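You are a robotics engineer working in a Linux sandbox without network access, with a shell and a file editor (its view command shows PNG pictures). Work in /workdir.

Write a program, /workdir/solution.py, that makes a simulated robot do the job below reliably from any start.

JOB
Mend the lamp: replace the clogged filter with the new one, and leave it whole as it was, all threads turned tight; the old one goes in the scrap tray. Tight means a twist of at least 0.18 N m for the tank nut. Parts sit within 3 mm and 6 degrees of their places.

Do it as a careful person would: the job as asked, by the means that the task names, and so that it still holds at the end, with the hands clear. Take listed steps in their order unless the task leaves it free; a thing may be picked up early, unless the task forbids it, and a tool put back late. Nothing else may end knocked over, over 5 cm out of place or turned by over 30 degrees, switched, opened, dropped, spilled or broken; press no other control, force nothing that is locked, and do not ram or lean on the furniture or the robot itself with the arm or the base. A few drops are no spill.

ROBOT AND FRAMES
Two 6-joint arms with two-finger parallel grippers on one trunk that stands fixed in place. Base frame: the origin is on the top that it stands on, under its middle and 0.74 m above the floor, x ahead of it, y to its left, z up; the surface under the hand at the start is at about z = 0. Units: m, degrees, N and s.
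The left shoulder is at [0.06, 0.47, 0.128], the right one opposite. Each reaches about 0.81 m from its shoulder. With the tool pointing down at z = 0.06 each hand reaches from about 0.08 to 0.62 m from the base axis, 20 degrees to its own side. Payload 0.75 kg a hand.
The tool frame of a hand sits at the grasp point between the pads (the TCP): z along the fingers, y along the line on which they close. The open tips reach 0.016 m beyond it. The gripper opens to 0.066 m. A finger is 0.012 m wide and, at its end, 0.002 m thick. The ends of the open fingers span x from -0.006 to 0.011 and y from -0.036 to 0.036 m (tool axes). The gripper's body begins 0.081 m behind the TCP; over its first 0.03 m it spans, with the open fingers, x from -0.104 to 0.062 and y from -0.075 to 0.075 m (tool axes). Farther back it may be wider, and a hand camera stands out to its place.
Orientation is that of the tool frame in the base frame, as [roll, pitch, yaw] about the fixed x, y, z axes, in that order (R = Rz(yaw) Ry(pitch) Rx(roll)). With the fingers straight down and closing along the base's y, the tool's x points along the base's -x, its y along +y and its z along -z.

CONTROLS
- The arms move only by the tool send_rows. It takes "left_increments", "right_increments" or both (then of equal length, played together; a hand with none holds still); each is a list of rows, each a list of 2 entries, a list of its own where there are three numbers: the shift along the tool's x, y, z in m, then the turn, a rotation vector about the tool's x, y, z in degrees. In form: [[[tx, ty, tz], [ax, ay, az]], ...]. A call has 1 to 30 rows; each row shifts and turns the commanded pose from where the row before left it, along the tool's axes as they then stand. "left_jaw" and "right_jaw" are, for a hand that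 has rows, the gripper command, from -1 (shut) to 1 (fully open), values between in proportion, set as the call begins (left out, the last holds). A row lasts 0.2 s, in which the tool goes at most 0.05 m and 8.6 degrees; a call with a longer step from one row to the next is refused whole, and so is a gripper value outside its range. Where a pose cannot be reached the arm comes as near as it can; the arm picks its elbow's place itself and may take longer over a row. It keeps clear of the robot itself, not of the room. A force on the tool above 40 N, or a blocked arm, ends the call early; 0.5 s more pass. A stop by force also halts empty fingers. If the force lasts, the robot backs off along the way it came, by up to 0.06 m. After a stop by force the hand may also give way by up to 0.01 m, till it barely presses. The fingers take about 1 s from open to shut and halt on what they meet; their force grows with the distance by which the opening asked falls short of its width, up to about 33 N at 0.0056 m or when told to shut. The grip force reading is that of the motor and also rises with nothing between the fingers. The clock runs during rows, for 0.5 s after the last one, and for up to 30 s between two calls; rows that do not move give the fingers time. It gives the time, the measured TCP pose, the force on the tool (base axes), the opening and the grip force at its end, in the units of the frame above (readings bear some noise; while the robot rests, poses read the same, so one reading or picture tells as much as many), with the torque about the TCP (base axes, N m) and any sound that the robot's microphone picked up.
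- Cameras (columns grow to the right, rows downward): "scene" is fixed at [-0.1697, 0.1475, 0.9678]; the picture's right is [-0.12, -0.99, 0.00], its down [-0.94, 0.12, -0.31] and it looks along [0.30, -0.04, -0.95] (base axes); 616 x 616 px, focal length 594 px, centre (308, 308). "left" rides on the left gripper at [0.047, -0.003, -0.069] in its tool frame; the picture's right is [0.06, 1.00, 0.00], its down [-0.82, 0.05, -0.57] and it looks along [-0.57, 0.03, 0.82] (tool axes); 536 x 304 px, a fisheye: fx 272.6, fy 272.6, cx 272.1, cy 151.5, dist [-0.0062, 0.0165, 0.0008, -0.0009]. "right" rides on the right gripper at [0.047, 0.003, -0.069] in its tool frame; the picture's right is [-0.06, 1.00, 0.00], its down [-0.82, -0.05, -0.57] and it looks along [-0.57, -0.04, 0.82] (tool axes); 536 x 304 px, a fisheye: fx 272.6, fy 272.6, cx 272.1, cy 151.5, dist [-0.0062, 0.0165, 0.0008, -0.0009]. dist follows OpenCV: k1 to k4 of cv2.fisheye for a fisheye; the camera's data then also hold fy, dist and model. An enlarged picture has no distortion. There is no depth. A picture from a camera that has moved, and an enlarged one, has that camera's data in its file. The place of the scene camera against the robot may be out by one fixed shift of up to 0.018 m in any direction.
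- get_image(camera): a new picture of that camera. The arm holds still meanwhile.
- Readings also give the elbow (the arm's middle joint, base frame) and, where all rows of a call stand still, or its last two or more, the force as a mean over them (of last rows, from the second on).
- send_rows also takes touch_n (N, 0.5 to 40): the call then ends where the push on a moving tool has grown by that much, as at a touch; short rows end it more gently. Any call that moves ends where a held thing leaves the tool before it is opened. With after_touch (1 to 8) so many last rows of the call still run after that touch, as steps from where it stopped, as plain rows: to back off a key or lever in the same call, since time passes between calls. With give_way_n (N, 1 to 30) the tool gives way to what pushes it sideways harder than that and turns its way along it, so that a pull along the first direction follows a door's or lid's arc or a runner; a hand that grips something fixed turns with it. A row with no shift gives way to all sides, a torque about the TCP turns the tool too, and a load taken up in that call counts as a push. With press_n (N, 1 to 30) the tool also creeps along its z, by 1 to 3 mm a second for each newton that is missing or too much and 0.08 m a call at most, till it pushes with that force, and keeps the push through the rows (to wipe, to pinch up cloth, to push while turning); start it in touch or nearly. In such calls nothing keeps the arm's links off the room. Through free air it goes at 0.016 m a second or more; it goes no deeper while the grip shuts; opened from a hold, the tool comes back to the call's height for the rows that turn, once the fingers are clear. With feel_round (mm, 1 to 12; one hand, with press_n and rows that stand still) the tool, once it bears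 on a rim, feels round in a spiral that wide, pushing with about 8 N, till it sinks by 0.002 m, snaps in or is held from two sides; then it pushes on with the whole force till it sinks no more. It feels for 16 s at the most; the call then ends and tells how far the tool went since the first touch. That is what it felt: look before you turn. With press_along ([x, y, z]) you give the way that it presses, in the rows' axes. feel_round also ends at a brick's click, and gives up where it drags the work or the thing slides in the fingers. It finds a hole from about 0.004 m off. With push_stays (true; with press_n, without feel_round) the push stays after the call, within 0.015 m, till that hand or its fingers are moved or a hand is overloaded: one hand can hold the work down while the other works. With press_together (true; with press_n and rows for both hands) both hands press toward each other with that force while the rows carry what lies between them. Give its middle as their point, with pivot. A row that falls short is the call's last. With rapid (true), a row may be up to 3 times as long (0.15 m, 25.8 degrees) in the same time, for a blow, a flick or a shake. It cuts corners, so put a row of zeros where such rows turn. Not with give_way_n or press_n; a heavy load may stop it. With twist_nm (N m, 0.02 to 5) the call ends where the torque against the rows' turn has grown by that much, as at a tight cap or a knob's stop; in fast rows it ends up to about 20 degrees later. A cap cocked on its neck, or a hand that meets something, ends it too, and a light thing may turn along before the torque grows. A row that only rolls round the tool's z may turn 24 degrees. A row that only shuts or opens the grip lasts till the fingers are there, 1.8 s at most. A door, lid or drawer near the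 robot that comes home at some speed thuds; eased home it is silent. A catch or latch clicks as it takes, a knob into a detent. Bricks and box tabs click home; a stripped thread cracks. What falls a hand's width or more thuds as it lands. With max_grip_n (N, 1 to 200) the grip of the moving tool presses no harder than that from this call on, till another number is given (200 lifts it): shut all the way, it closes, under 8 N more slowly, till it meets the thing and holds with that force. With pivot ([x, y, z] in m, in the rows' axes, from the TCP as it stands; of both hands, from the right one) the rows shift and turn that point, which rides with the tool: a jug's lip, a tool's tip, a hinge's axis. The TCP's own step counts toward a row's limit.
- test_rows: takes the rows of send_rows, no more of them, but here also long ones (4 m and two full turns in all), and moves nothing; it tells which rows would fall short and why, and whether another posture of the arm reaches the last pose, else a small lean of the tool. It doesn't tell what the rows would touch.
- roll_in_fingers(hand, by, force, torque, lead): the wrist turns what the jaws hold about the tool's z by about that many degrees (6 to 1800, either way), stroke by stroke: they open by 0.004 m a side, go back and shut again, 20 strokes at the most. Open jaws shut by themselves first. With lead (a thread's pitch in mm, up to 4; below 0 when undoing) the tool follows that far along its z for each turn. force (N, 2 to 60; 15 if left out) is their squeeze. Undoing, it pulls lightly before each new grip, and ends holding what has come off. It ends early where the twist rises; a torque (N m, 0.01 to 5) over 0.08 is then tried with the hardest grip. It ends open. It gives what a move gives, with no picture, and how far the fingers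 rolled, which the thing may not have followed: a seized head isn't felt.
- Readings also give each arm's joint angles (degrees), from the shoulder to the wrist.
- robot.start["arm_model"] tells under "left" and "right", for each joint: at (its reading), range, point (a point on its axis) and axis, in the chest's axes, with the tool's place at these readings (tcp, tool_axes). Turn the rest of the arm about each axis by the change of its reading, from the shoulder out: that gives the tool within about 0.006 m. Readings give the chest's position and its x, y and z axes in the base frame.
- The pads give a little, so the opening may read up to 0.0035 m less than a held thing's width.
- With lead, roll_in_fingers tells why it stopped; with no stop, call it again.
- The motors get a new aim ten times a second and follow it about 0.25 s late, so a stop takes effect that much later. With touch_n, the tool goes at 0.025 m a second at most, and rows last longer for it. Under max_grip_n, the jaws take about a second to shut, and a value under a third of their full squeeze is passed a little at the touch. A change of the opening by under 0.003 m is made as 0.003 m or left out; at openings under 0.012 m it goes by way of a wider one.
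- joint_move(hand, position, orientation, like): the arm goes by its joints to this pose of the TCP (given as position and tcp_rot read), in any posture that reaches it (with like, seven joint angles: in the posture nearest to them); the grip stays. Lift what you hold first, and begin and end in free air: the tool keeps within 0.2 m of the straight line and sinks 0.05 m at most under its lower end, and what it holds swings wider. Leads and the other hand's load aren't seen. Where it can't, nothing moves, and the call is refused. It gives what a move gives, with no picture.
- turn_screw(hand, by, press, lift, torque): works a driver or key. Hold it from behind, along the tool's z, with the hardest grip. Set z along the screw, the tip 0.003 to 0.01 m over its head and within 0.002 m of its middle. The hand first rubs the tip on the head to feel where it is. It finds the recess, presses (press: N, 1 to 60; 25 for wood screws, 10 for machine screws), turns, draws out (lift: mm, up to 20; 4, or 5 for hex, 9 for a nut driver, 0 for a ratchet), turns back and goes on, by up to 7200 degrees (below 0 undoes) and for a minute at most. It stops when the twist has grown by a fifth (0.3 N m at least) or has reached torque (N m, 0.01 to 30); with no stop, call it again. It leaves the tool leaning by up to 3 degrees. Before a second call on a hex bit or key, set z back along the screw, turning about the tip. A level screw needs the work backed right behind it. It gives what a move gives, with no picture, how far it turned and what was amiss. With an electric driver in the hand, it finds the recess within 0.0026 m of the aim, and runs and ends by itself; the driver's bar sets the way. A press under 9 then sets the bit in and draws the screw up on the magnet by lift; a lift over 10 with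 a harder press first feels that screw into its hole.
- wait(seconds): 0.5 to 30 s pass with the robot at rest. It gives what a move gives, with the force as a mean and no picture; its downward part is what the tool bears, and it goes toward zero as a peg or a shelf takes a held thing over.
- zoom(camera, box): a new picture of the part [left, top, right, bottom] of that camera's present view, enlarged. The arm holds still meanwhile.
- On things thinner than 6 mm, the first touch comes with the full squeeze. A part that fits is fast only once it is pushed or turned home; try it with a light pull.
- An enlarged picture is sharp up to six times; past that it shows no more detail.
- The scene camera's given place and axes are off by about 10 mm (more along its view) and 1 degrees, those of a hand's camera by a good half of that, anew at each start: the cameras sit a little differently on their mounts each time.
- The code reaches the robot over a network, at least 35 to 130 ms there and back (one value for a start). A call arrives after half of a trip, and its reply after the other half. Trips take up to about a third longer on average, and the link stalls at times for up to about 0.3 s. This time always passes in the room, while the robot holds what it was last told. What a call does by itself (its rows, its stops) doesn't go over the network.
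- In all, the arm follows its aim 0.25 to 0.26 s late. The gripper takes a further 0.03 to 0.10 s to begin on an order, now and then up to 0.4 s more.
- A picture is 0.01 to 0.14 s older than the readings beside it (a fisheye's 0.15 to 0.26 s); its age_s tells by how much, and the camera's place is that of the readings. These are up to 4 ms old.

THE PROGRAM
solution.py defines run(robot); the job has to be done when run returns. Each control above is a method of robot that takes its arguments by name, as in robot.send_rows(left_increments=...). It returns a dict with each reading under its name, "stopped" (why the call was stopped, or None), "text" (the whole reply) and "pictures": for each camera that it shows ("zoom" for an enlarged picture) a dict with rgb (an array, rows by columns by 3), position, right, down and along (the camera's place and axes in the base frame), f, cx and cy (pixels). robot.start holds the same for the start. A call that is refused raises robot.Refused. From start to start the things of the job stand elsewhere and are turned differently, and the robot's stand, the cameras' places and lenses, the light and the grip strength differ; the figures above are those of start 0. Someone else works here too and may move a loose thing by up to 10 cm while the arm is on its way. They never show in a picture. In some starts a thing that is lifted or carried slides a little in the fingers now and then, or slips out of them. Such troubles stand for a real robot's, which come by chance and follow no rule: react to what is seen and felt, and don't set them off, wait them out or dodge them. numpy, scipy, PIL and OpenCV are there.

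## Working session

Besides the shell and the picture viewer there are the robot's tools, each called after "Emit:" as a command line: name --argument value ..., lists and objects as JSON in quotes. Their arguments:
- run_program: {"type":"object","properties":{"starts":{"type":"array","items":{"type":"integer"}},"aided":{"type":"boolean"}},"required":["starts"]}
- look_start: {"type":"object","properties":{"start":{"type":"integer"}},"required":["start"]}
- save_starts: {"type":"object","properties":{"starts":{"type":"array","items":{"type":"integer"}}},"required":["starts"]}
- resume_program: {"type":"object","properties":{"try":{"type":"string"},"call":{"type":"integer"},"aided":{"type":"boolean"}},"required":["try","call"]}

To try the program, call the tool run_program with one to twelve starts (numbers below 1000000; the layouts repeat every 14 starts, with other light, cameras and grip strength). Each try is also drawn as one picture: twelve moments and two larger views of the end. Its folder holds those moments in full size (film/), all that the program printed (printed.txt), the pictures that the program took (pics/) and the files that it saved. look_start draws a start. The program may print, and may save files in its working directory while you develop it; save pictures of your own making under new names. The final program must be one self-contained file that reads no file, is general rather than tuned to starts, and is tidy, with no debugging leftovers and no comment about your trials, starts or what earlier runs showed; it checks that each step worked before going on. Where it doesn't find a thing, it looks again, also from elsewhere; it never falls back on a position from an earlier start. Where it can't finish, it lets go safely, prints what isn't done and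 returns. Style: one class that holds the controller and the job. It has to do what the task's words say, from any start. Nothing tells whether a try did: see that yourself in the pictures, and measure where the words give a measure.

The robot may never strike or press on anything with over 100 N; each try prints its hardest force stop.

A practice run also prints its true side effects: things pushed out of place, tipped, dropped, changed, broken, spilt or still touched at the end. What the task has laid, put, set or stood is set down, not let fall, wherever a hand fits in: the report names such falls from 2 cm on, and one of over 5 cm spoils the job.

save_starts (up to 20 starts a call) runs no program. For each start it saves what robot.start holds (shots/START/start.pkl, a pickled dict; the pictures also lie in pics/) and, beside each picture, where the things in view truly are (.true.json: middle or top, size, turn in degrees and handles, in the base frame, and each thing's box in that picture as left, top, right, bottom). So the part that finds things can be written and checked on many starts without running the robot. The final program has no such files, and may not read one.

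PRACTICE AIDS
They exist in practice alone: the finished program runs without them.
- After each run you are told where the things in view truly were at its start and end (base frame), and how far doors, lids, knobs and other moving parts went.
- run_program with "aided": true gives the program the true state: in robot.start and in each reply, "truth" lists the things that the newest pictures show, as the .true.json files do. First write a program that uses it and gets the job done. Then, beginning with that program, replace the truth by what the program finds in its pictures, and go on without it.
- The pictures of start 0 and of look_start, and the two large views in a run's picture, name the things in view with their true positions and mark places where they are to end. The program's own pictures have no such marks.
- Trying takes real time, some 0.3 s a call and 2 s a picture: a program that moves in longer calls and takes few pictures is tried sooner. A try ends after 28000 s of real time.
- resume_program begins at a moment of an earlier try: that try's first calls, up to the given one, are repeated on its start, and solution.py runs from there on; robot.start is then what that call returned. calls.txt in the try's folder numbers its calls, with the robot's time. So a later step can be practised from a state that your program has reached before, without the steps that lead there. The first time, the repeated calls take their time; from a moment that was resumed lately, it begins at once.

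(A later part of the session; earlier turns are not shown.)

```bash
cd /workdir && sed -n 1130,1560p mend.py
```

```text
    def in_hand(self, hand):
        """Where the part that the hand holds is now."""
        (position, axes), load = self.pose(hand), self.held[hand]
        narrowed = min(0, (self.opening(hand) + 0.0012) / PARTS[load.name].width - 1) * ("filter" in load.name)
        squash = np.eye(3) + narrowed * axes @ np.diag([-0.2, 1, 0]) @ axes.T
        return solid(PARTS[load.name].shape, position + axes @ load.base, axes @ load.axis, squash)

    def grasp(self, hand, name, body):
        piece = PARTS[name]
        self.set_jaw(hand, 0, piece.force)
        if not -0.007 < self.opening(hand) - piece.width < 0.003:
            raise Setback(f"the fingers missed the {name}")
        position, axes = self.pose(hand)
        self.held[hand] = SimpleNamespace(name=name, width=self.opening(hand), yaw=yaw_of(axes),
                                          base=(body.base - position) @ axes * [1, 0, 1], axis=body.axis @ axes)

    def check_hold(self, hand, view=None):
        """Measure how the part lies between the fingers; returns it."""
        guess = self.in_hand(hand)
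        view = view or self.look_at(hand, [guess], 0.008)
        body = locate(view, guess, (0.002, 0.002, 3))
        if body.score < 0.45:
            body = max(body, locate(view, guess, (0.004, 0.004, 8)), key=lambda found: found.score)
        if body.score > 0.3:
            (position, axes), load = self.pose(hand), self.held[hand]
            load.base, load.axis = (body.base - position) @ axes, body.axis @ axes
        return moved(self.in_hand(hand), self.in_hand(hand).base, score=body.score)

    def release(self, hand):
        width, self.held[hand] = PARTS[self.held[hand].name].width, None
        self.set_jaw(hand, min(width + 0.016, FULL_OPENING))

    def carry_pose(self, hand, base, yaw):
        """The tool pose at which the held part stands on this point, as upright as the hand can hold it."""
        load, axes = self.held[hand], pointing_down(yaw)
        righting = rotvec(swing(axes @ load.axis, UP))
        tilt = max(np.linalg.norm(righting) - np.radians(SLANT), 0)
        axes = rot(righting - unit(righting) * tilt) @ axes
        return base + UP * PARTS[load.name].shape[0, 0] * np.sin(tilt) - axes @ load.base, axes

    def room_at(self, hand, pose, ignore):
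        """How much room, up to what is plenty, the hand has at a pose; far below zero out of its reach."""
        return min(self.clearance(hand, *pose, ignore), 0.02) if self.reaches(hand, *pose) else -1

    # ---- on the table

    def best_grip(self, hand, name):
        """How to take a loose part (the part, yaw and slant): with room, and else as plainly as may be."""
        def merit(grip):
            _, yaw, slant = grip
            return self.room_at(hand, self.grip_pose(name, *grip), name) - abs(yaw - 180) * 2e-5 - abs(slant) * 7e-4
        body = self.loose[name]
        bodies = [body, flipped(body)] if lies(body) and name in REVERSIBLE else [body]
        grips = [(body, yaw, 0) for body in bodies for yaw in range(90, 271, 15)]
        if lies(body) or merit(max(grips, key=merit)) < 0:
            grips += [(body, yaw, slant) for body in bodies for yaw in range(45, 316, 15) for slant in (-30, 30)]
        grip = max(grips, key=merit)
        if merit(grip) < -0.06:
            raise Setback(f"the {hand} hand has no room at the {name}")
        return grip

    def pick_up(self, hand, name, grip):
        self.grasp(hand, name, self.reach_for(hand, name, *grip))
        del self.loose[name]
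        self.move(hand, self.pose(hand)[0] + 0.025 * UP)
        self.check_hold(hand)

    def best_spot(self, hands, name, grid, usable):
        """The usable cell that leaves most room round a part, of those that these hands reach."""
        piece = PARTS[name]
        room = cv2.distanceTransform(usable.astype(np.uint8), cv2.DIST_L2, 5)[::3, ::3] * CELL - piece.shape[0, 0]
        spots, room = grid[::3, ::3][room > 0], room[room > 0]
        others = {other: middle_of(body)[:2] for other, body in self.loose.items() if other != name}
        apart = np.array(list(others.values()) or [grid[usable].mean(0)[:2]])
        merits = []
        for spot, margin in zip(spots, room):
            gaps = [np.linalg.norm(spot[:2] - at) - piece.spread - PARTS[other].spread for other, at in others.items()]
            gaps.append(self.clearance(hands[0], *self.grip_pose(name, solid(piece.shape, spot), 180), name) - 0.01)
            merits.append(min(margin, *gaps, 0.016) + 0.05 * min(np.linalg.norm(apart - spot[:2], axis=1).min(), 0.12))
        for k in np.argsort(merits)[::-1]:
            if merits[k] > -0.004 and all(self.gets_to(hand, name, spots[k]) for hand in hands):
                return spots[k]
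        return None

    def free_spot(self, hand, name):
        """A place for a part on the hand's own board."""
        grid = table_grid(self.stand[hand][2] + BOARD_TOP)
        for lookout in ("board", "below", "beside"):
            self.go_lookout(hand, lookout)
            for mat in patches(self.snap(hand), "red", grid[0, 0, 2]):
                if mat.sum() * CELL ** 2 > 1.5 * TRAY_SIZE.prod() and grid[mat][:, 1].mean() * SIDE[hand] > 0:
                    spot = self.best_spot([hand], name, grid, mat)
                    if spot is not None:
                        return spot
        return self.shared_spot(hand, name)

    def shared_spot(self, hand, name):
        """A place for a part on the bare table, where both hands can get at it."""
        grid = table_grid(self.stand[hand][2])
        for seer in sorted(SIDE, key=lambda side: SIDE[side] * self.stand[hand][1]):
            self.withdraw(OTHER[seer])
            self.go_lookout(seer, "middle")
            lamp = self.see_lamp(seer)
            if lamp:
                view = self.snap(seer)
                view.eye = view.eye + self.stand[hand] - lamp.base
                covered = sum(patches(view, "red", grid[0, 0, 2] + BOARD_TOP), np.zeros(grid.shape[:2], np.uint8))
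                bare = in_sight(view, grid) & (cv2.dilate(covered, np.ones((11, 11), np.uint8)) == 0)
                bare[bare] = ~hides(moved(lamp, self.stand[hand]), view.eye, grid[bare])
                spot = self.best_spot([hand, OTHER[hand]], name, grid, bare)
                if spot is not None:
                    return spot
        raise Setback(f"no free place for the {name} is to be seen")

    def lower(self, hand, position, axes):
        """Lower the load until it stands, which is expected near this pose.  A light touch well
        above it is only the friction of the joints."""
        for touch, beyond in ((5, 0.016), (5, 0.016), (15, 0.003), (30, 0.001)):
            stopped = self.glide(hand, position - beyond * UP, axes, 0.003, touch_n=touch)
            if not stopped or self.pose(hand)[0][2] < position[2] + 0.006:
                return
        raise Setback(f"something is in the way of the {self.held[hand].name}")

    def set_down(self, hand, spot, yaw):
        """Lower the held part until it stands, let go and rise."""
        name = self.held[hand].name
        if spot[1] * SIDE[hand] < 0.1:
            self.withdraw(OTHER[hand])
        position, axes = self.carry_pose(hand, spot, yaw)
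        self.travel(hand, position + 0.022 * UP, axes)
        self.check_hold(hand)
        self.lower(hand, *self.carry_pose(hand, spot, yaw))
        self.loose[name] = solid(PARTS[name].shape, self.in_hand(hand).base)
        self.release(hand)
        self.move(hand, self.pose(hand)[0] + (PARTS[name].height - PARTS[name].tips + 0.025) * UP, stride=0.012)
        body = self.recognise(hand, name, self.loose[name], (0.004, 0.005))
        if not body:
            raise Setback(f"the {name} does not stand where it was put")
        self.loose[name] = body

    def find_tray(self, hand):
        """Measure the scrap tray from beside it, where a load does not hide it."""
        if hand == "right":
            self.withdraw("left")
        for lookout in ("ahead", *LOOKOUTS):
            if not self.tray:
                self.go_lookout(hand, lookout)
                self.tray = tray_in(self.snap(hand), self.stand[hand][2])
            if self.tray:
                self.travel(hand, self.tray.middle + (-0.025, 0.09 * SIDE[hand], 0.22), pointing_down(180))
                self.tray = tray_in(self.snap(hand), self.stand[hand][2])
                if self.tray:
                    return self.tray
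        raise Setback("the scrap tray is not to be seen")

    # ---- on the rod

    def post(self, watcher, bearing):
        """The pose from which a hand watches the rod; bearing turns it from the side to the front."""
        yaw = SIDE[watcher] * (90 - bearing)
        out = rot(UP * np.radians(yaw))[:, 0]
        return self.stand[watcher] + 0.14 * UP + 0.17 * out, pointing_down(yaw, 45)

    def bearings(self, watcher):
        """Two bearings, 35 degrees apart, at which the watching hand has room; the sideways one last."""
        def merit(bearing):
            return min(self.clearance(watcher, *self.post(watcher, b), "lamp") for b in (bearing, bearing + 35))
        first = max(range(0, -36, -5), key=lambda bearing: min(merit(bearing), 0.03))
        return sorted((first, first + 35), key=abs, reverse=True)

    def start_watch(self, watcher, bearing):
        """Post the watching hand, and let it measure the lamp at rest."""
        worker = OTHER[watcher]
        if (self.pose(worker)[0] - self.stand[worker])[1] * SIDE[watcher] > 0.04:
            self.withdraw(worker)
        self.travel(watcher, *self.post(watcher, bearing))
        self.rest = self.see_lamp(watcher) or next(iter(self.scan(watcher, "lamp")), None)
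        if not self.rest or np.linalg.norm(self.rest.base - self.stand[watcher]) > 0.06:
            raise Setback("the lamp is not to be seen from the side")

    def expect(self, height, spread):
        """Begin to follow the held part's misfit: its sideways offset from the rod, its height on
        the lamp and its tilt against the rod."""
        self.misfit = np.array([0, 0, height, 0, 0])
        self.doubt = np.diag([spread] * 3 + [np.radians(2)] * 2) ** 2

    def weigh(self, view, rod, body, across, deep, lean):
        """Take what a picture shows into the misfit.  It may be off so far across and along the
        line of sight (m), and in the part's lean (degrees)."""
        height = (body.base - rod.base) @ rod.axis
        seen = np.r_[(body.base - along(rod, height))[:2], height, (body.axis - rod.axis)[:2]]
        sight = unit(body.base - view.eye)
        noise = np.diag([across, across, 0.0003] + [np.radians(lean)] * 2) ** 2
        noise[:3, :3] += np.outer(sight, sight) * deep ** 2
        noise[3:, 3:] += np.outer(sight[:2], sight[:2]) * np.radians(5 * lean) ** 2
        gain = self.doubt @ np.linalg.inv(self.doubt + noise)
        self.misfit, self.doubt = self.misfit + gain @ (seen - self.misfit), self.doubt - gain @ self.doubt

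    def carried(self, before, after):
        """Take a move of the held part into the misfit."""
        self.misfit = self.misfit + np.r_[after.base - before.base, (after.axis - before.axis)[:2]]

    def search_spread(self):
        return float(np.clip(np.sqrt(self.doubt.diagonal()[:3].max()), 0.002, 0.01))

    def glance(self, hand):
        """Let the working hand's camera measure the misfit, past its load; returns whether it could."""
        before, spread = self.in_hand(hand), self.search_spread()
        lamp = solid(stack(self.on_rod, self.held[hand].name), before.base - self.misfit[:3])
        view = self.look_at(hand, [lamp, before], 0.004 + spread)
        body = self.check_hold(hand, view)
        self.carried(before, body)
        lamp = locate(view, lamp, (spread, spread, 0.03), [body])
        if lamp.score < 0.4 or body.score < 0.3:
            return False
        self.weigh(view, lamp, body, 0.0005, 0.0012, 0.5)
        return True

    def watch(self, hand, touching):
        """Measure the misfit with both cameras; returns how far the lamp has been lifted.  While
        the part touches the rod, a lean of the lamp counts as the part's own."""
        name, rest = self.held[hand].name, self.rest
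        glanced = name != "tank" and self.glance(hand)
        lamp = solid(stack(self.on_rod, name), rest.base, rest.axis)
        body = moved(self.in_hand(hand), along(rest, self.misfit[2]) + np.r_[self.misfit[:2], 0],
                     unit(rest.axis + np.r_[self.misfit[3:], 0]))
        for spread in (self.search_spread(), 0.012):
            view = self.look_at(OTHER[hand], [lamp, body], 0.004 + 2 * spread)
            found = locate(view, body, (spread, spread, 3))
            if found.score > 0.3 or glanced:
                break
        lamp = locate(view, lamp, (0.002, 0.002, 1.5), [found])
        if lamp.score < 0.25 or found.score < 0.25 and not glanced:
            raise Setback(f"the {name} and the lamp are not seen as expected")
        if not touching:
            self.rest = lamp
        if found.score > 0.25 and not (glanced and "filter" in name):
            self.weigh(view, moved(lamp, lamp.base, self.rest.axis, lamp.score), found, 0.0002, 0.005, 0.4)
        return (lamp.base - self.rest.base) @ self.rest.axis

    def steer(self, hand, height, play=0.0005):
        """Move the held part so as to undo its misfit and bring it within play of this height."""
        before, (position, axes) = self.in_hand(hand), self.pose(hand)
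        shift = np.array([0, 0, height]) - self.misfit[:3]
        turn = swing(before.axis, unit(before.axis - np.r_[self.misfit[3:], 0]))
        goal = before.base + shift + turn @ (position - before.base), turn @ axes
        self.nudge(hand, *goal, play)
        self.reckon(hand, before)

    def reckon(self, hand, before):
        """Take a move of the arm, as it is read, into the misfit."""
        after = self.in_hand(hand)
        self.carried(before, after)
        drift = 0.0003 + 0.04 * np.linalg.norm(after.base - before.base)
        self.doubt = self.doubt + np.diag([drift, drift, 3 * drift] + [np.radians(0.4)] * 2) ** 2

    def centre(self, hand, height, tolerance):
        """Hold the part upright over the rod, near this height; returns how far off it was."""
        entry, offsets = PARTS[self.held[hand].name].entry, []
        for attempt in range(12):
            self.watch(hand, False)
            offsets.append(np.linalg.norm(self.misfit[:2] + entry * self.misfit[3:]))
            tilt = np.degrees(np.linalg.norm(self.misfit[3:]))
            if offsets[-1] < tolerance * (1 + attempt / 8) and abs(self.misfit[2] - height) < 0.0035 and tilt < 1.5:
                return offsets[0]
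            self.steer(hand, height, 0.003)
        raise Setback(f"the {self.held[hand].name} cannot be centred over the rod")

    def thread_on(self, hand):
        """Lower the centred part until the rod is in its bore."""
        mouth = ROD_TOP - PARTS[self.held[hand].name].entry
        for _ in range(3):
            before = self.in_hand(hand)
            self.sink(hand, self.misfit[2] - mouth + 0.003)
            self.reckon(hand, before)
            self.watch(hand, True)
            if self.misfit[2] < mouth - 0.0005:
                return

    def slide_up(self, hand):
        """Draw the held part off the rod, in steps that keep it in line."""
        for _ in range(16):
            lifted = self.watch(hand, True)
            if self.misfit[2] > ROD_TOP + 0.006:
                return
            self.steer(hand, self.misfit[2] + (-lifted if lifted > 0.003 else 0.018))
        raise Setback(f"the {self.held[hand].name} sticks on the rod")

    def slide_down(self, hand, seat):
        """Lead the held part down the rod to this height, in steps that keep it in line."""
        step, stalls = 0.01, 0
        while self.misfit[2] > seat + 0.001:
            before = self.misfit[2]
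            goal = max(before - step, seat - 0.002)
            self.steer(hand, goal)
            self.watch(hand, True)
            stalled = before - self.misfit[2] < 0.4 * (before - goal)
            step, stalls = (0.006, stalls + 1) if stalled else (min(step + 0.005, 0.018), 0)
            if stalls == 2 and self.misfit[2] > seat + 0.002 + max(TIP - self.held[hand].base[2], 0):
                raise Setback(f"the {self.held[hand].name} does not go down the rod")
            if stalls == 2:
                return

    def lamp_yaw(self, hand, name, wish=180):
        """The yaw at which the hand has most room at a part on the lamp, as near to the wished one as may be."""
        def merit(yaw):
            return self.room_at(hand, self.grip_pose(name, self.seated(name), yaw), "lamp") - abs(yaw - wish) * 2e-5
        return max([*range(90, 271, 15), np.clip(wish, 90, 270)], key=merit)

    def take_off(self, hand, name):
        self.find_lamp(hand)
        if "tank" in self.on_rod and name not in self.as_found:
            heading = self.measure_heading(hand, self.seated("tank"))
            self.as_found[name] = SimpleNamespace(hand=hand, base=self.stand[hand], heading=heading)
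        self.start_watch(OTHER[hand], self.bearings(OTHER[hand])[-1])
        if name == "nut":
            self.unscrew(hand)
        else:
            self.grasp(hand, name, self.reach_for(hand, name, self.seated(name), self.lamp_yaw(hand, name)))
            self.expect(self.on_rod[name], 0.001)
        del self.on_rod[name]
        self.slide_up(hand)
        self.check_hold(hand)

    def put_on(self, hand, yaw):
        """Thread the held part onto the rod and lead it down to where it rests."""
        name, watcher = self.held[hand].name, OTHER[hand]
        piece, (oblique, sideways) = PARTS[name], self.bearings(watcher)
        self.start_watch(watcher, oblique)
        self.travel(hand, *self.carry_pose(hand, self.stand[hand] + CLEAR * UP, yaw))
        self.check_hold(hand)
        self.expect(CLEAR, 0.01)
        hover = ROD_TOP - piece.entry + 0.006
        self.centre(hand, ROD_TOP + 0.012, 0.002)
        self.centre(hand, hover, 0.0008)
        for bearing in (sideways, oblique, sideways):
            self.start_watch(watcher, bearing)
            if self.centre(hand, hover, 0.0005) < 0.002:
                break
        self.thread_on(hand)
        self.slide_down(hand, piece.seat + THREAD * (name == "nut"))

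    def measure_heading(self, hand, tank):
        """Which way the tank's reflector faces, from the view that shows it most clearly."""
        sightings = []
        for yaw in (180, 180 - 60 * SIDE[hand], 180 + 60 * SIDE[hand]):
            axes = pointing_down(yaw)
            pose = along(tank, 0.15) + 0.022 * axes[:, 0], axes
            if self.reaches(hand, *pose) and self.clearance(hand, *pose, "lamp") > -0.01:
                self.travel(hand, *pose)
            view = self.look_at(hand, [tank], 0.02)
            tank = locate(view, tank, (0.003, 0.003, 2))
            sightings.append(heading_in(view, tank))
            if sightings[-1][1] > 0.19:
                break
        return max(sightings, key=lambda sighting: sighting[1])[0]

    def height_on_rod(self, watcher, name):
        """How high on the rod the watching hand sees this part, or None where it is not there."""
        piece, rest = PARTS[name], self.rest
        lamp = solid(stack(self.on_rod, name), rest.base, rest.axis)
        guesses = [solid(piece.shape, along(rest, height), rest.axis)
                   for height in np.arange(piece.seat, ROD_TOP - piece.entry + 0.004, 0.006)]
        view = self.look_at(watcher, [lamp, guesses[0], guesses[-1]], 0.012)
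        body = max((locate(view, guess, (0.003, 0.002, 1.5)) for guess in guesses), key=lambda found: found.score)
        lamp = locate(view, lamp, (0.003, 0.002, 1.5), [body])
        height = (body.base - lamp.base) @ lamp.axis
        seen = body.score > 0.55 or body.score > 0.35 and colour_share(view, body, piece.colour) > 0.25
        threaded = np.linalg.norm(body.base - along(lamp, height)) < 0.005 and height > piece.seat - 0.002
        return height if seen and threaded and lamp.score > 0.3 else None

    def settle(self, name):
        """Note where a part is that has left the fingers: on the rod, or else near where it fell."""
        (hand, body), seat = self.let_go[name], PARTS[name].seat
        height, watcher = None, OTHER[hand]
        if np.linalg.norm((body.base - self.stand[hand])[:2]) < 0.06:
            for bearing in self.bearings(watcher)[::-1]:
                self.start_watch(watcher, bearing)
                height = self.height_on_rod(watcher, name)
                if height:
                    break
        if height is None:
            self.on_rod.pop(name, None)
            self.loose[name] = solid(body.shape, np.r_[body.base[:2], self.stand[hand][2] + BOARD_TOP / 2])
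        else:
            self.on_rod[name] = height if height > seat + 0.002 else seat
        del self.let_go[name]

    # ---- the nut

    def stroke(self, hand, nut, degrees):
        """Grip the nut, hold the lamp down by it and turn; returns whether the nut resisted."""
        self.grasp(hand, "nut", nut)
        relaxed = self.bear_down(hand, 0.25)
        stopped = self.roll(hand, degrees, 13, twist_nm=0.13)
        if degrees > 0 and not stopped:
            self.drag.append(self.twist(hand))
        self.ease_off(hand, relaxed)
        return bool(stopped)

    def regrip(self, hand, nut, yaw):
        """Let go of the nut and stand ready for the next stroke."""
        self.release(hand)
        self.roll(hand, yaw_of(self.pose(hand)[1]) - yaw, 23)
        return self.home_in(hand, "nut", nut, yaw)

    def nut_gap(self):
        return self.on_rod["nut"] - PARTS["nut"].seat

    def comes_off(self, hand):
        """Try with a light pull whether the gripped nut has left its thread."""
        self.expect(self.on_rod["nut"], 0.001)
        self.watch(hand, True)
        height = self.misfit[2]
        self.steer(hand, height + 0.005)
        self.watch(hand, True)
        if self.misfit[2] > height + 0.0015:
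            return True
        self.steer(hand, height)
        return False

    def unscrew(self, hand):
        """Undo the nut until it lifts off its thread; ends holding it."""
        nut, resisted = self.reach_for(hand, "nut", self.seated("nut"), STROKE[0]), True
        for _ in range(36):
            if resisted and self.nut_gap() < 0.002:
                self.grasp(hand, "nut", nut)
                relaxed = self.bear_down_with(hand, 14)
                self.roll(hand, -30, 5)
                self.ease_off(hand, relaxed)
                resisted = False
```

```bash
cd /workdir && sed -n 1560,1800p mend.py; cat devpart.py; cat t_main.py
```

```text
                resisted = False
            else:
                resisted = self.stroke(hand, nut, STROKE[0] - STROKE[1])
            if self.nut_gap() > THREAD - 0.0018 and self.comes_off(hand):
                return
            nut = self.regrip(hand, nut, STROKE[0])
        raise Setback("the nut does not come off")

    def run_down(self, hand, nut):
        """Run the nut down its thread to just above the tank; returns it, with the fingers open."""
        gaps = [self.nut_gap()]
        while len(gaps) < 7 or gaps[-7] - gaps[-1] > 0.0008:
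            resisted = self.stroke(hand, nut, STROKE[1] - STROKE[0])
            nut = self.regrip(hand, nut, STROKE[1])
            gaps.append(self.nut_gap())
            if gaps[-1] < (0.002 if resisted else 0.0005):
                return nut
        self.take_off(hand, "nut")
        raise Setback("the nut does not run down its thread")

    def tighten(self, hand, nut, snug):
        """A slow stroke that feels for the tank, unless the nut is snug on it already, and from there
        holds the lamp down and turns the nut tight; returns whether it is.  What the wrist needs to
        turn the loose nut does not count."""
        self.grasp(hand, "nut", nut)
        drag, relaxed, twists = np.median(self.drag), self.bear_down(hand, 0.25), [0.0]
        while not snug and len(twists) < 18:
            self.roll(hand, 7)
            twists.append(self.twist(hand) - drag)
            snug = twists[-1] > 0.08
        if snug:
            self.bear_down_with(hand, 16)
            for _ in range(15):
                self.roll(hand, 2)
                twists.append(self.twist(hand) - drag)
                if np.mean(twists[-2:]) > TIGHT:
                    break
            self.check_hold(hand)
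        self.ease_off(hand, relaxed)
        fingers_clear_of_tank = self.held[hand].base[2] > TIP + 0.0015
        return np.mean(twists[-2:]) > TIGHT and fingers_clear_of_tank

    # ---- the steps

    def gets_to(self, hand, name, point):
        """Whether the hand can hold a part upright over this point, low and high."""
        bodies = [solid(PARTS[name].shape, np.r_[point[:2], height]) for height in (CLEAR + 0.005, 0.04)]
        return all(self.reaches(hand, *self.grip_pose(name, body, 180)) for body in bodies)

    def whereabouts(self, name):
        """Where a part is, for each hand."""
        return dict.fromkeys(SIDE, middle_of(self.loose[name])) if name in self.loose else self.stand

    def choose_hand(self, name, goals):
        """The hand that is nearer to a part, unless only the other one gets to its goal.  On the
        lamp, the filters are the left hand's and the other parts the right one's."""
        leftward = "filter" in name if name in self.on_rod else middle_of(self.loose[name])[1] > 0
        first = "left" if leftward else "right"
        if self.gets_to(first, name, goals[first]) or not self.gets_to(OTHER[first], name, goals[OTHER[first]]):
            return first
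        return OTHER[first]

    def fetch(self, hand, name):
        """Get a part squarely into this hand.  One that is out of its reach is passed on by the
        other hand, and one that lies or is hemmed in is first stood in the open."""
        for _ in range(4):
            if name in self.loose:
                self.find_part(hand, name)
            places = self.whereabouts(name)
            taker = hand if self.gets_to(hand, name, places[hand]) else self.choose_hand(name, places)
            if taker != hand:
                self.carry(taker, name, self.shared_spot(taker, name))
            elif name in self.loose and self.is_awkward(hand, name):
                self.carry(hand, name, self.free_spot(hand, name))
            else:
                self.take(hand, name)
                return
        raise Setback(f"the {name} cannot be got hold of")

    def is_awkward(self, hand, name):
        body, _, slant = self.best_grip(hand, name)
        return lies(body) or slant != 0

    def take(self, hand, name):
        if name in self.on_rod:
            self.take_off(hand, name)
            return
        if name == "tank" and name in self.as_found and not lies(self.loose[name]):
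            self.tank_turn = wrap(self.as_found[name].heading - self.measure_heading(hand, self.loose[name]))
        self.pick_up(hand, name, self.best_grip(hand, name))

    def carry(self, hand, name, spot):
        """Take a part and stand it on this spot."""
        self.spots[hand, name] = spot
        if name in self.loose:
            self.find_part(hand, name)
        self.take(hand, name)
        self.set_down(hand, spot, 180)

    def put_aside(self, name):
        hand = self.choose_hand(name, self.whereabouts(name))
        if name in self.loose:
            body = self.find_part(hand, name)
            if angle(body.axis, UP) < 8 and np.linalg.norm(body.base - self.stand[hand]) > 0.15:
                return
            hand = self.choose_hand(name, self.whereabouts(name))
        self.carry(hand, name, self.free_spot(hand, name))

    def scrap(self, name):
        hand = self.choose_hand(name, dict.fromkeys(SIDE, (self.tray or self.find_tray("left")).middle))
        self.fetch(hand, name)
        tray = self.find_tray(hand)
        self.set_down(hand, tray.middle, np.degrees(np.arctan2(tray.long[1], tray.long[0])) % 180 + 90)
        tray = self.find_tray(hand)
        offset = middle_of(self.loose[name]) - tray.middle
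        if np.any(np.abs([offset @ tray.long, offset @ np.cross(UP, tray.long)]) > TRAY_SIZE / 2 - 0.02):
            raise Setback(f"the {name} is not in the tray")

    def put_back(self, name):
        if self.on_rod.get(name) == PARTS[name].seat:
            return
        hand = self.choose_hand(name, self.stand)
        self.fetch(hand, name)
        wish = self.held[hand].yaw + self.tank_turn if name == "tank" else 180
        self.put_on(hand, self.lamp_yaw(hand, name, wish))
        self.let_go[name] = hand, self.in_hand(hand)
        self.release(hand)
        self.rise_clear(hand)
        self.settle(name)
        if self.on_rod.get(name) != PARTS[name].seat:
            raise Setback(f"the {name} does not sit on the lamp")

    def adjust(self, hand, name, shift, turn):
        """Lift the tank, or by its tight nut the whole lamp, a little, shift and turn it, and set it down."""
        turn = np.clip(turn, -50, 50)
        body = self.reach_for(hand, name, self.seated(name), self.lamp_yaw(hand, name) - turn / 2)
        self.grasp(hand, name, body)
        (position, axes), spin = self.pose(hand), rot(UP * np.radians(turn))
        goal = body.base + shift + spin @ (position - self.in_hand(hand).base) + 0.005 * UP, spin @ axes
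        self.move(hand, position + 0.006 * UP, axes, 0.003)
        for _ in range(5):
            self.nudge(hand, *goal, 0.002)
            if np.all(np.array(self.miss(hand, *goal)) < (0.0006, 0.003, 1.5)):
                break
        self.sink(hand, 0.014, touch_n=4)
        self.release(hand)
        self.rise_clear(hand)

    def align(self, name):
        """Bring the tank, or by its nut the whole lamp, to where it was before that part came off."""
        for _ in range(4):
            found = self.as_found.get(name)
            if found:
                self.find_lamp(found.hand)
            if name not in self.as_found:
                return
            shift = (found.base - self.stand[found.hand]) * (name == "nut")
            turn = wrap(found.heading - self.measure_heading(found.hand, self.seated("tank")))
            if np.linalg.norm(shift) < 0.002 and abs(turn) < 2.5:
                return
            self.adjust(found.hand, name, shift, turn)
        if np.linalg.norm(shift) > 0.01 or abs(turn) > 5:
            raise Setback("the lamp does not stay as it is put")

    def screw_on(self, name, snug=False):
        hand = self.choose_hand(name, self.stand)
        if name in self.on_rod:
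            self.find_lamp(hand)
            nut = self.reach_for(hand, name, self.seated(name), STROKE[1])
        else:
            self.fetch(hand, name)
            self.put_on(hand, STROKE[1])
            nut, self.on_rod[name] = self.in_hand(hand), self.misfit[2]
            self.place_lamp(hand, solid(stack(self.on_rod), along(nut, -self.misfit[2])))
        if self.nut_gap() > 0.0005 and not snug:
            nut = self.run_down(hand, nut)
        for _ in range(8):
            if self.tighten(hand, nut, snug):
                self.release(hand)
                self.rise_clear(hand)
                return
            nut = self.regrip(hand, nut, STROKE[1])
        raise Setback("the nut is not tight yet")

    def clear_hands(self):
        """Take both hands away, the upper one first, and set down what they carry."""
        for hand in sorted(SIDE, key=lambda side: -self.pose(side)[0][2]):
            self.command[hand] = self.joints(hand)
            if not self.held[hand] or self.held[hand].name in self.on_rod:
                self.held[hand] = None
                self.set_jaw(hand, FULL_OPENING)
            self.rise_clear(hand)
            self.withdraw(hand)
        for hand, load in self.held.items():
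            if load:
                spot = self.spots.pop((hand, load.name), None)
                self.set_down(hand, self.free_spot(hand, load.name) if spot is None else spot, 180)
                self.withdraw(hand)

    def recover(self):
        """After a setback: free the hands, and find the lamp and what has slipped from them."""
        self.clear_hands()
        if self.lamp:
            self.find_lamp("left" if self.lamp.base[1] > 0 else "right")
        for name in list(self.let_go):
            self.settle(name)

    def persist(self, step, *arguments):
        """Try a step until it has worked; returns whether it has."""
        for attempt in range(ATTEMPTS):
            try:
                if attempt and step != self.clear_hands:
                    self.recover()
                step(*arguments)
                return True
            except (Setback, ValueError, self.robot.Refused) as setback:
                print(f"Setback: {setback}.")
        return False

    def mend(self):
        steps = [("find the lamp", self.survey),
                 ("find the new filter", self.find_part, "left", "new filter"),
                 ("take the nut off", self.put_aside, "nut"),
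                 ("take the tank off", self.put_aside, "tank"),
                 ("take the cup off", self.put_aside, "cup"),
                 ("lay the clogged filter in the scrap tray", self.scrap, "old filter"),
                 ("put the new filter on", self.put_back, "new filter"),
                 ("put the cup back", self.put_back, "cup"),
                 ("put the tank back", self.put_back, "tank"),
                 ("turn the tank as it was", self.align, "tank"),
                 ("screw the nut on tight", self.screw_on, "nut"),
                 ("stand the lamp as it was", self.align, "nut"),
                 ("make sure that the nut is still tight", self.screw_on, "nut", True)]
        while steps and self.persist(*steps[0][1:]):
            steps.pop(0)
        self.persist(self.clear_hands)
        print("Not done: " + "; ".join(step[0] for step in steps) + "." if steps else "The lamp is mended.")

def run(robot):
    LampMender(robot).mend()


# ======================= development only
import sys,pickle,copy,traceback
np.set_printoptions(precision=1,suppress=True,linewidth=190)
def mm(x): return np.round(np.asarray(x)*1000,1)
def draw(v,bodies):
    im=(255*(v.rgb/255.)**.7).astype(np.uint8).copy()
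    im[v.free==0]//=2;im[v.free==0,2]+=40
    for k,b in enumerate(bodies):
        P,_=outline(b,v.eye,7*np.linalg.norm(v.eye-b.base)/v.focal,[o for o in bodies if o is not b])
        if len(P):
          for u in project(v,P):
            if np.abs(u).max()<5000: cv2.circle(im,(int(round(u[0]*8)),int(round(u[1]*8))),6,[(0,255,0),(0,255,255),(255,0,255)][k%3],-1,cv2.LINE_AA,3)
        cv2.putText(im,'%.2f'%b.score,(5+60*k,im.shape[0]-8),0,.6,(0,255,0),2)
    return im
def slim(v):
    v=copy.copy(v);v.image=None;v.responses={};return v
def fat(v):
    v.image=np.sqrt(v.rgb.astype(np.float32)+6);return v
NAMES=('carbide pot','water tank','tank nut','filter cup','filter','clogged filter')
TRUE={'nut':'tank nut','cup':'filter cup','tank':'water tank','new filter':'filter','old filter':'clogged filter'}
def fmt(a): return [round(float(x),2) if np.ndim(x)==0 and not isinstance(x,str) else x for x in a]
class Dev(LampMender):
    k=0;dump=()
    def __init__(s,robot):
        s.n=0;super().__init__(robot)
    def call(s,c,**k):
        s.n+=1
        try: return super().call(c,**k)
        finally:
            t=s.extra()
            if c=='send_rows' and t and 'touch_n' not in k and 'twist_nm' not in k: print(s.n,'TEXT',t[:200])
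    def recover(s):
        print(s.n,'RECOVER',s.tr(),[(h,mm(s.pose(h)[0])) for h in SIDE]);s.save('recover');super().recover()
    def thing(s,name):
        for t in s.state.get('truth',[]):
            if t['name']==name and 'centre' in t: return t
    def note(s,tag,hand,view,bodies,*a):
        if tag=='done':
            print(s.n,'DONE',*a,s.tr());s.save(a[0][-8:].replace(' ','_'));return
        if view is None:
            if tag=='misfit': print(s.n,'  M',*a,'Fz %.0f'%s.state[hand+'_force'][2],s.true_misfit(hand))
            elif tag=='miss': print('   miss',*fmt(a))
            else: print(s.n,tag,hand[0],s.ft(hand),*fmt(a),s.extra()[:18])
            return
        s.k+=1
        if tag in s.dump: pickle.dump((slim(view),bodies,s.pose(hand),s.opening(hand)),open('n%03d_%s.pkl'%(s.k,tag),'wb'))
        cv2.imwrite('n%03d_%s.jpg'%(s.k,tag),draw(view,bodies)[:,:,::-1])
        if tag=='weigh': print(s.n,'n%d'%s.k,'w %.2f %.2f'%(bodies[0].score,bodies[1].score),*a);return
        print(s.n,'n%d'%s.k,tag,hand[0],*['| %.2f %s t%s'%(b.score,mm(b.base),np.degrees(b.axis[:2])) for b in bodies],*fmt(a))
    def tr(s):
        if 'truth' not in s.robot.start: return ''
        s.n+=1;s.state.update(s.robot.get_image(camera='scene'))
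        return ' '.join('%s %d %d %d y%d t%s;'%(n[:3]+n[-1],*mm(t['centre']),t['yaw'],t['tilt']) for n in NAMES for t in [s.thing(n)] if t)
    def true_misfit(s,hand):
        name=s.held[hand].name;t=s.thing(TRUE[name]);p=s.thing('carbide pot')
        if not(t and p): return ''
        return 'TRUE %s t%s'%(mm(np.array(t['centre'])-p['centre']+[0,0,.064-PARTS[name].height/2]),t['tilt'])
    def ft(s,h): return 'p %s F %s Tz %.2f w %.1f g %.0f'%(mm(s.pose(h)[0]),np.array(s.state[h+'_force']),s.state[h+'_torque'][2],s.opening(h)*1000,s.state[h+'_grasp_force'])
    def extra(s): return '; '.join(l for l in s.state['text'].split('\n') if l and not l.startswith(('left_','right_','chest','t:','truth')) and 'joints allow' not in l)
    def save(s,name):
        pickle.dump({k:v for k,v in s.__dict__.items() if k not in('robot','state')},open('snap_%d_%s.pkl'%(s.n,name),'wb'))
def restore(robot,name):
    b=Dev.__new__(Dev);b.__dict__.update(pickle.load(open(name,'rb')))
    b.robot=robot;b.state=dict(robot.start);b.call('wait',seconds=.5);return b
def go(robot,b=None,fn=None):
    out=sys.stdout;log=open('log.txt','w')
    class Tee:
        line=''
        def write(t,x):
            log.write(x);t.line+=x
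            if x.endswith('\n'):
                if any(k in t.line for k in('Setback','ERROR','mended','Not done')): out.write(t.line[:160].rstrip()+'\n')
                t.line='';log.flush()
        def flush(t): log.flush()
    sys.stdout=Tee()
    b=b or Dev(robot)
    try: (fn or b.mend)()
    except Exception as e:
        print('ERROR',b.n,repr(e),[f.name for f in traceback.extract_tb(e.__traceback__)][2:]);traceback.print_exc(file=log)
    log.close();sys.stdout=out
def run(robot):
    go(robot)

class Faulty(Dev):
    def __init__(s,robot):
        super().__init__(robot); s.done=set()
        s.rng=np.random.default_rng(int(abs(robot.start['left_position'][0])*1e4))
    def fault(s,hand,phase,p):
        load=s.held[hand]
        if load and (load.name,phase) not in s.done:
            s.done.add((load.name,phase))
            if s.rng.random()<p:
                print(s.n,'FAULT Setback injected',load.name,phase,mm(s.in_hand(hand).base))
                s.set_jaw(hand,load.width+0.012);s.set_jaw(hand,0.01)
    def steer(s,hand,height,play=0.0005):
        up=height>s.misfit[2]+0.01
        super().steer(hand,height,play)
        if up: s.fault(hand,'up',0.6)
    def check_hold(s,hand,view=None):
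        f=sys._getframe(1).f_code.co_name
        if f=='pick_up': s.fault(hand,'pick',0.4)
        if f=='set_down': s.fault(hand,'down',0.4)
        return super().check_hold(hand,view)
def run(robot):
    go(robot,Faulty(robot))
```

Emit:
run_program --starts '[120,121,122,123,124,131,133,139]'

```text
start 120: the program ran to its end; ended at 1498 s after 1332 calls; force stops 0; side effects: none; picture: runs/039_start120/film.png
truly, at the start (base frame, m): carbide pot middle [0.199, 0.018, 0.064], turned -25.0 degrees; filter middle [0.028, 0.198, 0.021], turned 174.0 degrees; water tank middle [0.197, 0.013, 0.079], turned -25.0 degrees; tank nut middle [0.199, 0.018, 0.125], turned -25.0 degrees; scrap tray top [0.293, 0.214, 0.004], turned -88.0 degrees; carbide lamp leaflet middle [0.433, -0.138, 0.133], turned -83.0 degrees; scrap tray middle [0.293, 0.214, 0.011], turned -88.0 degrees; carbide lamp parts board middle [0.069, 0.243, 0.005], turned -100.0 degrees; carbide lamp parts board middle [0.13, -0.243, 0.005], turned -100.0 degrees
truly, at the end (base frame, m): carbide pot middle [0.2, 0.02, 0.064], turned -25.0 degrees; water tank middle [0.197, 0.015, 0.079], turned -25.0 degrees; tank nut middle [0.2, 0.02, 0.125], turned 8.0 degrees; clogged filter middle [0.297, 0.216, 0.015], turned -109.0 degrees; scrap tray top [0.293, 0.214, 0.004], turned -88.0 degrees; carbide lamp parts board middle [0.13, -0.243, 0.005], turned -100.0 degrees; carbide lamp parts board middle [0.069, 0.243, 0.005], turned -100.0 degrees; scrap tray middle [0.293, 0.214, 0.011], turned -88.0 degrees; carbide lamp leaflet middle [0.433, -0.138, 0.133], turned -83.0 degrees
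The lamp is mended.

start 121: the program ran to its end; ended at 1310 s after 1111 calls; force stops 0; side effects: none; picture: runs/039_start121/film.png
truly, at the start (base frame, m): carbide pot middle [0.133, -0.013, 0.064], turned -68.0 degrees; filter middle [0.105, 0.133, 0.021], turned 114.0 degrees; water tank middle [0.128, -0.015, 0.079], turned -68.0 degrees; tank nut middle [0.133, -0.013, 0.125], turned -68.0 degrees; scrap tray top [0.314, 0.204, 0.004], turned -109.0 degrees; carbide lamp leaflet middle [0.418, -0.173, 0.133], turned -86.0 degrees; scrap tray middle [0.314, 0.204, 0.011], turned -109.0 degrees; carbide lamp parts board middle [0.088, 0.2, 0.005], turned -78.0 degrees; carbide lamp parts board middle [0.146, -0.23, 0.005], turned -99.0 degrees
truly, at the end (base frame, m): carbide pot middle [0.131, -0.015, 0.064], turned -70.0 degrees; filter middle [0.131, -0.015, 0.059], turned 107.0 degrees; water tank middle [0.126, -0.016, 0.079], turned -70.0 degrees; tank nut middle [0.131, -0.015, 0.125], turned 57.0 degrees; clogged filter middle [0.318, 0.203, 0.015], turned -88.0 degrees; scrap tray top [0.314, 0.204, 0.004], turned -109.0 degrees; carbide lamp parts board middle [0.088, 0.2, 0.005], turned -78.0 degrees; carbide lamp parts board middle [0.146, -0.23, 0.005], turned -99.0 degrees; scrap tray middle [0.314, 0.204, 0.011], turned -109.0 degrees; carbide lamp leaflet middle [0.418, -0.173, 0.133], turned -86.0 degrees
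The lamp is mended.

start 122: the program ran to its end; ended at 1617 s after 1429 calls; force stops 0; side effects: none; picture: runs/039_start122/film.png
truly, at the start (base frame, m): carbide pot middle [0.175, 0.055, 0.064], turned -62.0 degrees; filter middle [0.004, 0.246, 0.021], turned 142.0 degrees; water tank middle [0.17, 0.053, 0.079], turned -62.0 degrees; tank nut middle [0.175, 0.055, 0.125], turned -62.0 degrees; scrap tray top [0.298, 0.208, 0.004], turned -99.0 degrees; scrap tray middle [0.298, 0.208, 0.011], turned -99.0 degrees; carbide lamp leaflet middle [0.389, -0.145, 0.133], turned -81.0 degrees
truly, at the end (base frame, m): carbide pot middle [0.18, 0.058, 0.064], turned -75.0 degrees; water tank middle [0.175, 0.056, 0.079], turned -72.0 degrees; tank nut middle [0.18, 0.058, 0.125], turned 155.0 degrees; clogged filter middle [0.3, 0.206, 0.015], turned -111.0 degrees; scrap tray top [0.298, 0.208, 0.004], turned -99.0 degrees; carbide lamp parts board middle [0.072, 0.247, 0.005], turned -89.0 degrees; carbide lamp parts board middle [0.073, -0.208, 0.005], turned -110.0 degrees; scrap tray middle [0.298, 0.208, 0.011], turned -99.0 degrees; carbide lamp leaflet middle [0.389, -0.145, 0.133], turned -81.0 degrees
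The lamp is mended.

start 123: the program ran to its end; ended at 1429 s after 1248 calls; force stops 0; side effects: none; picture: runs/039_start123/film.png
truly, at the start (base frame, m): carbide pot middle [0.115, -0.058, 0.064], turned -102.0 degrees; filter middle [0.148, 0.139, 0.021], turned -145.0 degrees; water tank middle [0.11, -0.057, 0.079], turned -102.0 degrees; tank nut middle [0.115, -0.058, 0.125], turned -102.0 degrees; scrap tray top [0.349, 0.203, 0.004], turned -119.0 degrees; carbide lamp leaflet middle [0.488, -0.143, 0.133], turned -83.0 degrees; scrap tray middle [0.349, 0.203, 0.011], turned -119.0 degrees; carbide lamp parts board middle [0.196, -0.254, 0.005], turned -98.0 degrees; carbide lamp parts board middle [0.107, 0.21, 0.005], turned -89.0 degrees
truly, at the end (base frame, m): carbide pot middle [0.115, -0.057, 0.064], turned -103.0 degrees; filter middle [0.115, -0.056, 0.059], turned -151.0 degrees; water tank middle [0.111, -0.055, 0.079], turned -103.0 degrees; tank nut middle [0.115, -0.057, 0.125], turned -88.0 degrees; clogged filter middle [0.347, 0.204, 0.015], turned -127.0 degrees; scrap tray top [0.349, 0.203, 0.004], turned -119.0 degrees; carbide lamp parts board middle [0.107, 0.21, 0.005], turned -89.0 degrees; carbide lamp parts board middle [0.196, -0.254, 0.005], turned -98.0 degrees; scrap tray middle [0.349, 0.203, 0.011], turned -119.0 degrees; carbide lamp leaflet middle [0.488, -0.143, 0.133], turned -83.0 degrees
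Setback: the cup does not go down the rod.
The lamp is mended.

start 124: the program ran to its end; ended at 1436 s after 1232 calls; force stops 0; side effects: none; picture: runs/039_start124/film.png
truly, at the start (base frame, m): carbide pot middle [0.189, -0.022, 0.064], turned -71.0 degrees; filter middle [0.115, 0.136, 0.021], turned 35.0 degrees; water tank middle [0.184, -0.024, 0.079], turned -71.0 degrees; tank nut middle [0.189, -0.022, 0.125], turned -71.0 degrees; scrap tray top [0.297, 0.231, 0.004], turned -102.0 degrees; carbide lamp leaflet middle [0.431, -0.157, 0.133], turned -96.0 degrees; scrap tray middle [0.297, 0.231, 0.011], turned -102.0 degrees; carbide lamp parts board middle [0.072, 0.208, 0.005], turned -83.0 degrees; carbide lamp parts board middle [0.13, -0.249, 0.005], turned -85.0 degrees
truly, at the end (base frame, m): carbide pot middle [0.186, -0.019, 0.064], turned -71.0 degrees; filter middle [0.186, -0.019, 0.059], turned -58.0 degrees; water tank middle [0.181, -0.021, 0.079], turned -72.0 degrees; tank nut middle [0.186, -0.019, 0.125], turned -153.0 degrees; clogged filter middle [0.298, 0.228, 0.015], turned 7.0 degrees; scrap tray top [0.297, 0.231, 0.004], turned -102.0 degrees; carbide lamp parts board middle [0.072, 0.208, 0.005], turned -83.0 degrees; carbide lamp parts board middle [0.13, -0.249, 0.005], turned -85.0 degrees; scrap tray middle [0.297, 0.231, 0.011], turned -102.0 degrees; carbide lamp leaflet middle [0.431, -0.157, 0.133], turned -96.0 degrees
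Setback: the nut is not where it was.
The lamp is mended.

start 131: the program ran to its end; ended at 1563 s after 1399 calls; force stops 0; side effects: none; picture: runs/039_start131/film.png
truly, at the start (base frame, m): carbide pot middle [0.156, -0.057, 0.064], turned -87.0 degrees; filter middle [0.013, 0.145, 0.021], turned 134.0 degrees; water tank middle [0.151, -0.057, 0.079], turned -87.0 degrees; tank nut middle [0.156, -0.057, 0.125], turned -87.0 degrees; scrap tray top [0.246, 0.193, 0.004], turned -89.0 degrees; carbide lamp leaflet middle [0.328, -0.187, 0.133], turned -88.0 degrees; scrap tray middle [0.246, 0.193, 0.011], turned -89.0 degrees; carbide lamp parts board middle [0.06, -0.242, 0.005], turned -86.0 degrees; carbide lamp parts board middle [0.017, 0.2, 0.005], turned -86.0 degrees
truly, at the end (base frame, m): carbide pot middle [0.156, -0.062, 0.064], turned -87.0 degrees; filter middle [0.156, -0.062, 0.059], turned 103.0 degrees; filter cup middle [0.156, -0.062, 0.064], turned -82.0 degrees; water tank middle [0.15, -0.062, 0.079], turned -87.0 degrees; tank nut middle [0.156, -0.062, 0.125], turned 151.0 degrees; clogged filter middle [0.246, 0.192, 0.015], turned -83.0 degrees; scrap tray top [0.246, 0.193, 0.004], turned -89.0 degrees; carbide lamp parts board middle [0.06, -0.241, 0.005], turned -86.0 degrees; carbide lamp parts board middle [0.017, 0.2, 0.005], turned -86.0 degrees; carbide lamp leaflet middle [0.328, -0.187, 0.133], turned -88.0 degrees; scrap tray middle [0.246, 0.193, 0.011], turned -89.0 degrees
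The lamp is mended.

start 133: the program ran to its end; ended at 1536 s after 1227 calls; force stops 0; side effects: none; picture: runs/039_start133/film.png
truly, at the start (base frame, m): carbide pot middle [0.189, -0.047, 0.064], turned -95.0 degrees; filter middle [0.038, 0.173, 0.021], turned -8.0 degrees; water tank middle [0.183, -0.047, 0.079], turned -95.0 degrees; tank nut middle [0.189, -0.047, 0.125], turned -95.0 degrees; scrap tray top [0.314, 0.174, 0.004], turned -81.0 degrees; carbide lamp leaflet middle [0.437, -0.142, 0.133], turned -85.0 degrees; scrap tray middle [0.314, 0.174, 0.011], turned -81.0 degrees; carbide lamp parts board middle [0.136, -0.23, 0.005], turned -85.0 degrees; carbide lamp parts board middle [0.066, 0.231, 0.005], turned -110.0 degrees
truly, at the end (base frame, m): carbide pot middle [0.188, -0.046, 0.064], turned -95.0 degrees; filter cup middle [0.188, -0.045, 0.064], turned -3.0 degrees; water tank middle [0.182, -0.046, 0.079], turned -95.0 degrees; tank nut middle [0.188, -0.046, 0.125], turned 149.0 degrees; clogged filter middle [0.315, 0.179, 0.015], turned 14.0 degrees; scrap tray top [0.315, 0.174, 0.004], turned -81.0 degrees; carbide lamp parts board middle [0.066, 0.231, 0.005], turned -110.0 degrees; carbide lamp parts board middle [0.136, -0.229, 0.005], turned -85.0 degrees; scrap tray middle [0.315, 0.174, 0.011], turned -81.0 degrees; carbide lamp leaflet middle [0.437, -0.142, 0.133], turned -85.0 degrees
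Setback: the cup slipped out of the fingers.
Setback: the cup slipped out of the fingers.
The lamp is mended.

start 139: the program ran to its end; ended at 1553 s after 1451 calls; force stops 0; side effects: none; picture: runs/039_start139/film.png
truly, at the start (base frame, m): carbide pot middle [0.103, 0.067, 0.064], turned -92.0 degrees; filter middle [0.036, 0.231, 0.021], turned -128.0 degrees; water tank middle [0.098, 0.067, 0.079], turned -92.0 degrees; tank nut middle [0.103, 0.067, 0.125], turned -92.0 degrees; scrap tray top [0.301, 0.179, 0.004], turned -90.0 degrees; carbide lamp leaflet middle [0.408, -0.151, 0.133], turned -85.0 degrees; scrap tray middle [0.301, 0.179, 0.011], turned -90.0 degrees; carbide lamp parts board middle [0.119, -0.222, 0.005], turned -113.0 degrees
truly, at the end (base frame, m): carbide pot middle [0.104, 0.062, 0.064], turned -88.0 degrees; water tank middle [0.098, 0.062, 0.079], turned -91.0 degrees; tank nut middle [0.104, 0.062, 0.125], turned -84.0 degrees; clogged filter middle [0.297, 0.178, 0.015], turned -121.0 degrees; scrap tray top [0.301, 0.179, 0.004], turned -90.0 degrees; carbide lamp parts board middle [0.119, -0.222, 0.005], turned -113.0 degrees; carbide lamp parts board middle [0.093, 0.249, 0.005], turned -88.0 degrees; scrap tray middle [0.301, 0.179, 0.011], turned -90.0 degrees; carbide lamp leaflet middle [0.408, -0.151, 0.133], turned -85.0 degrees
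The lamp is mended.
```

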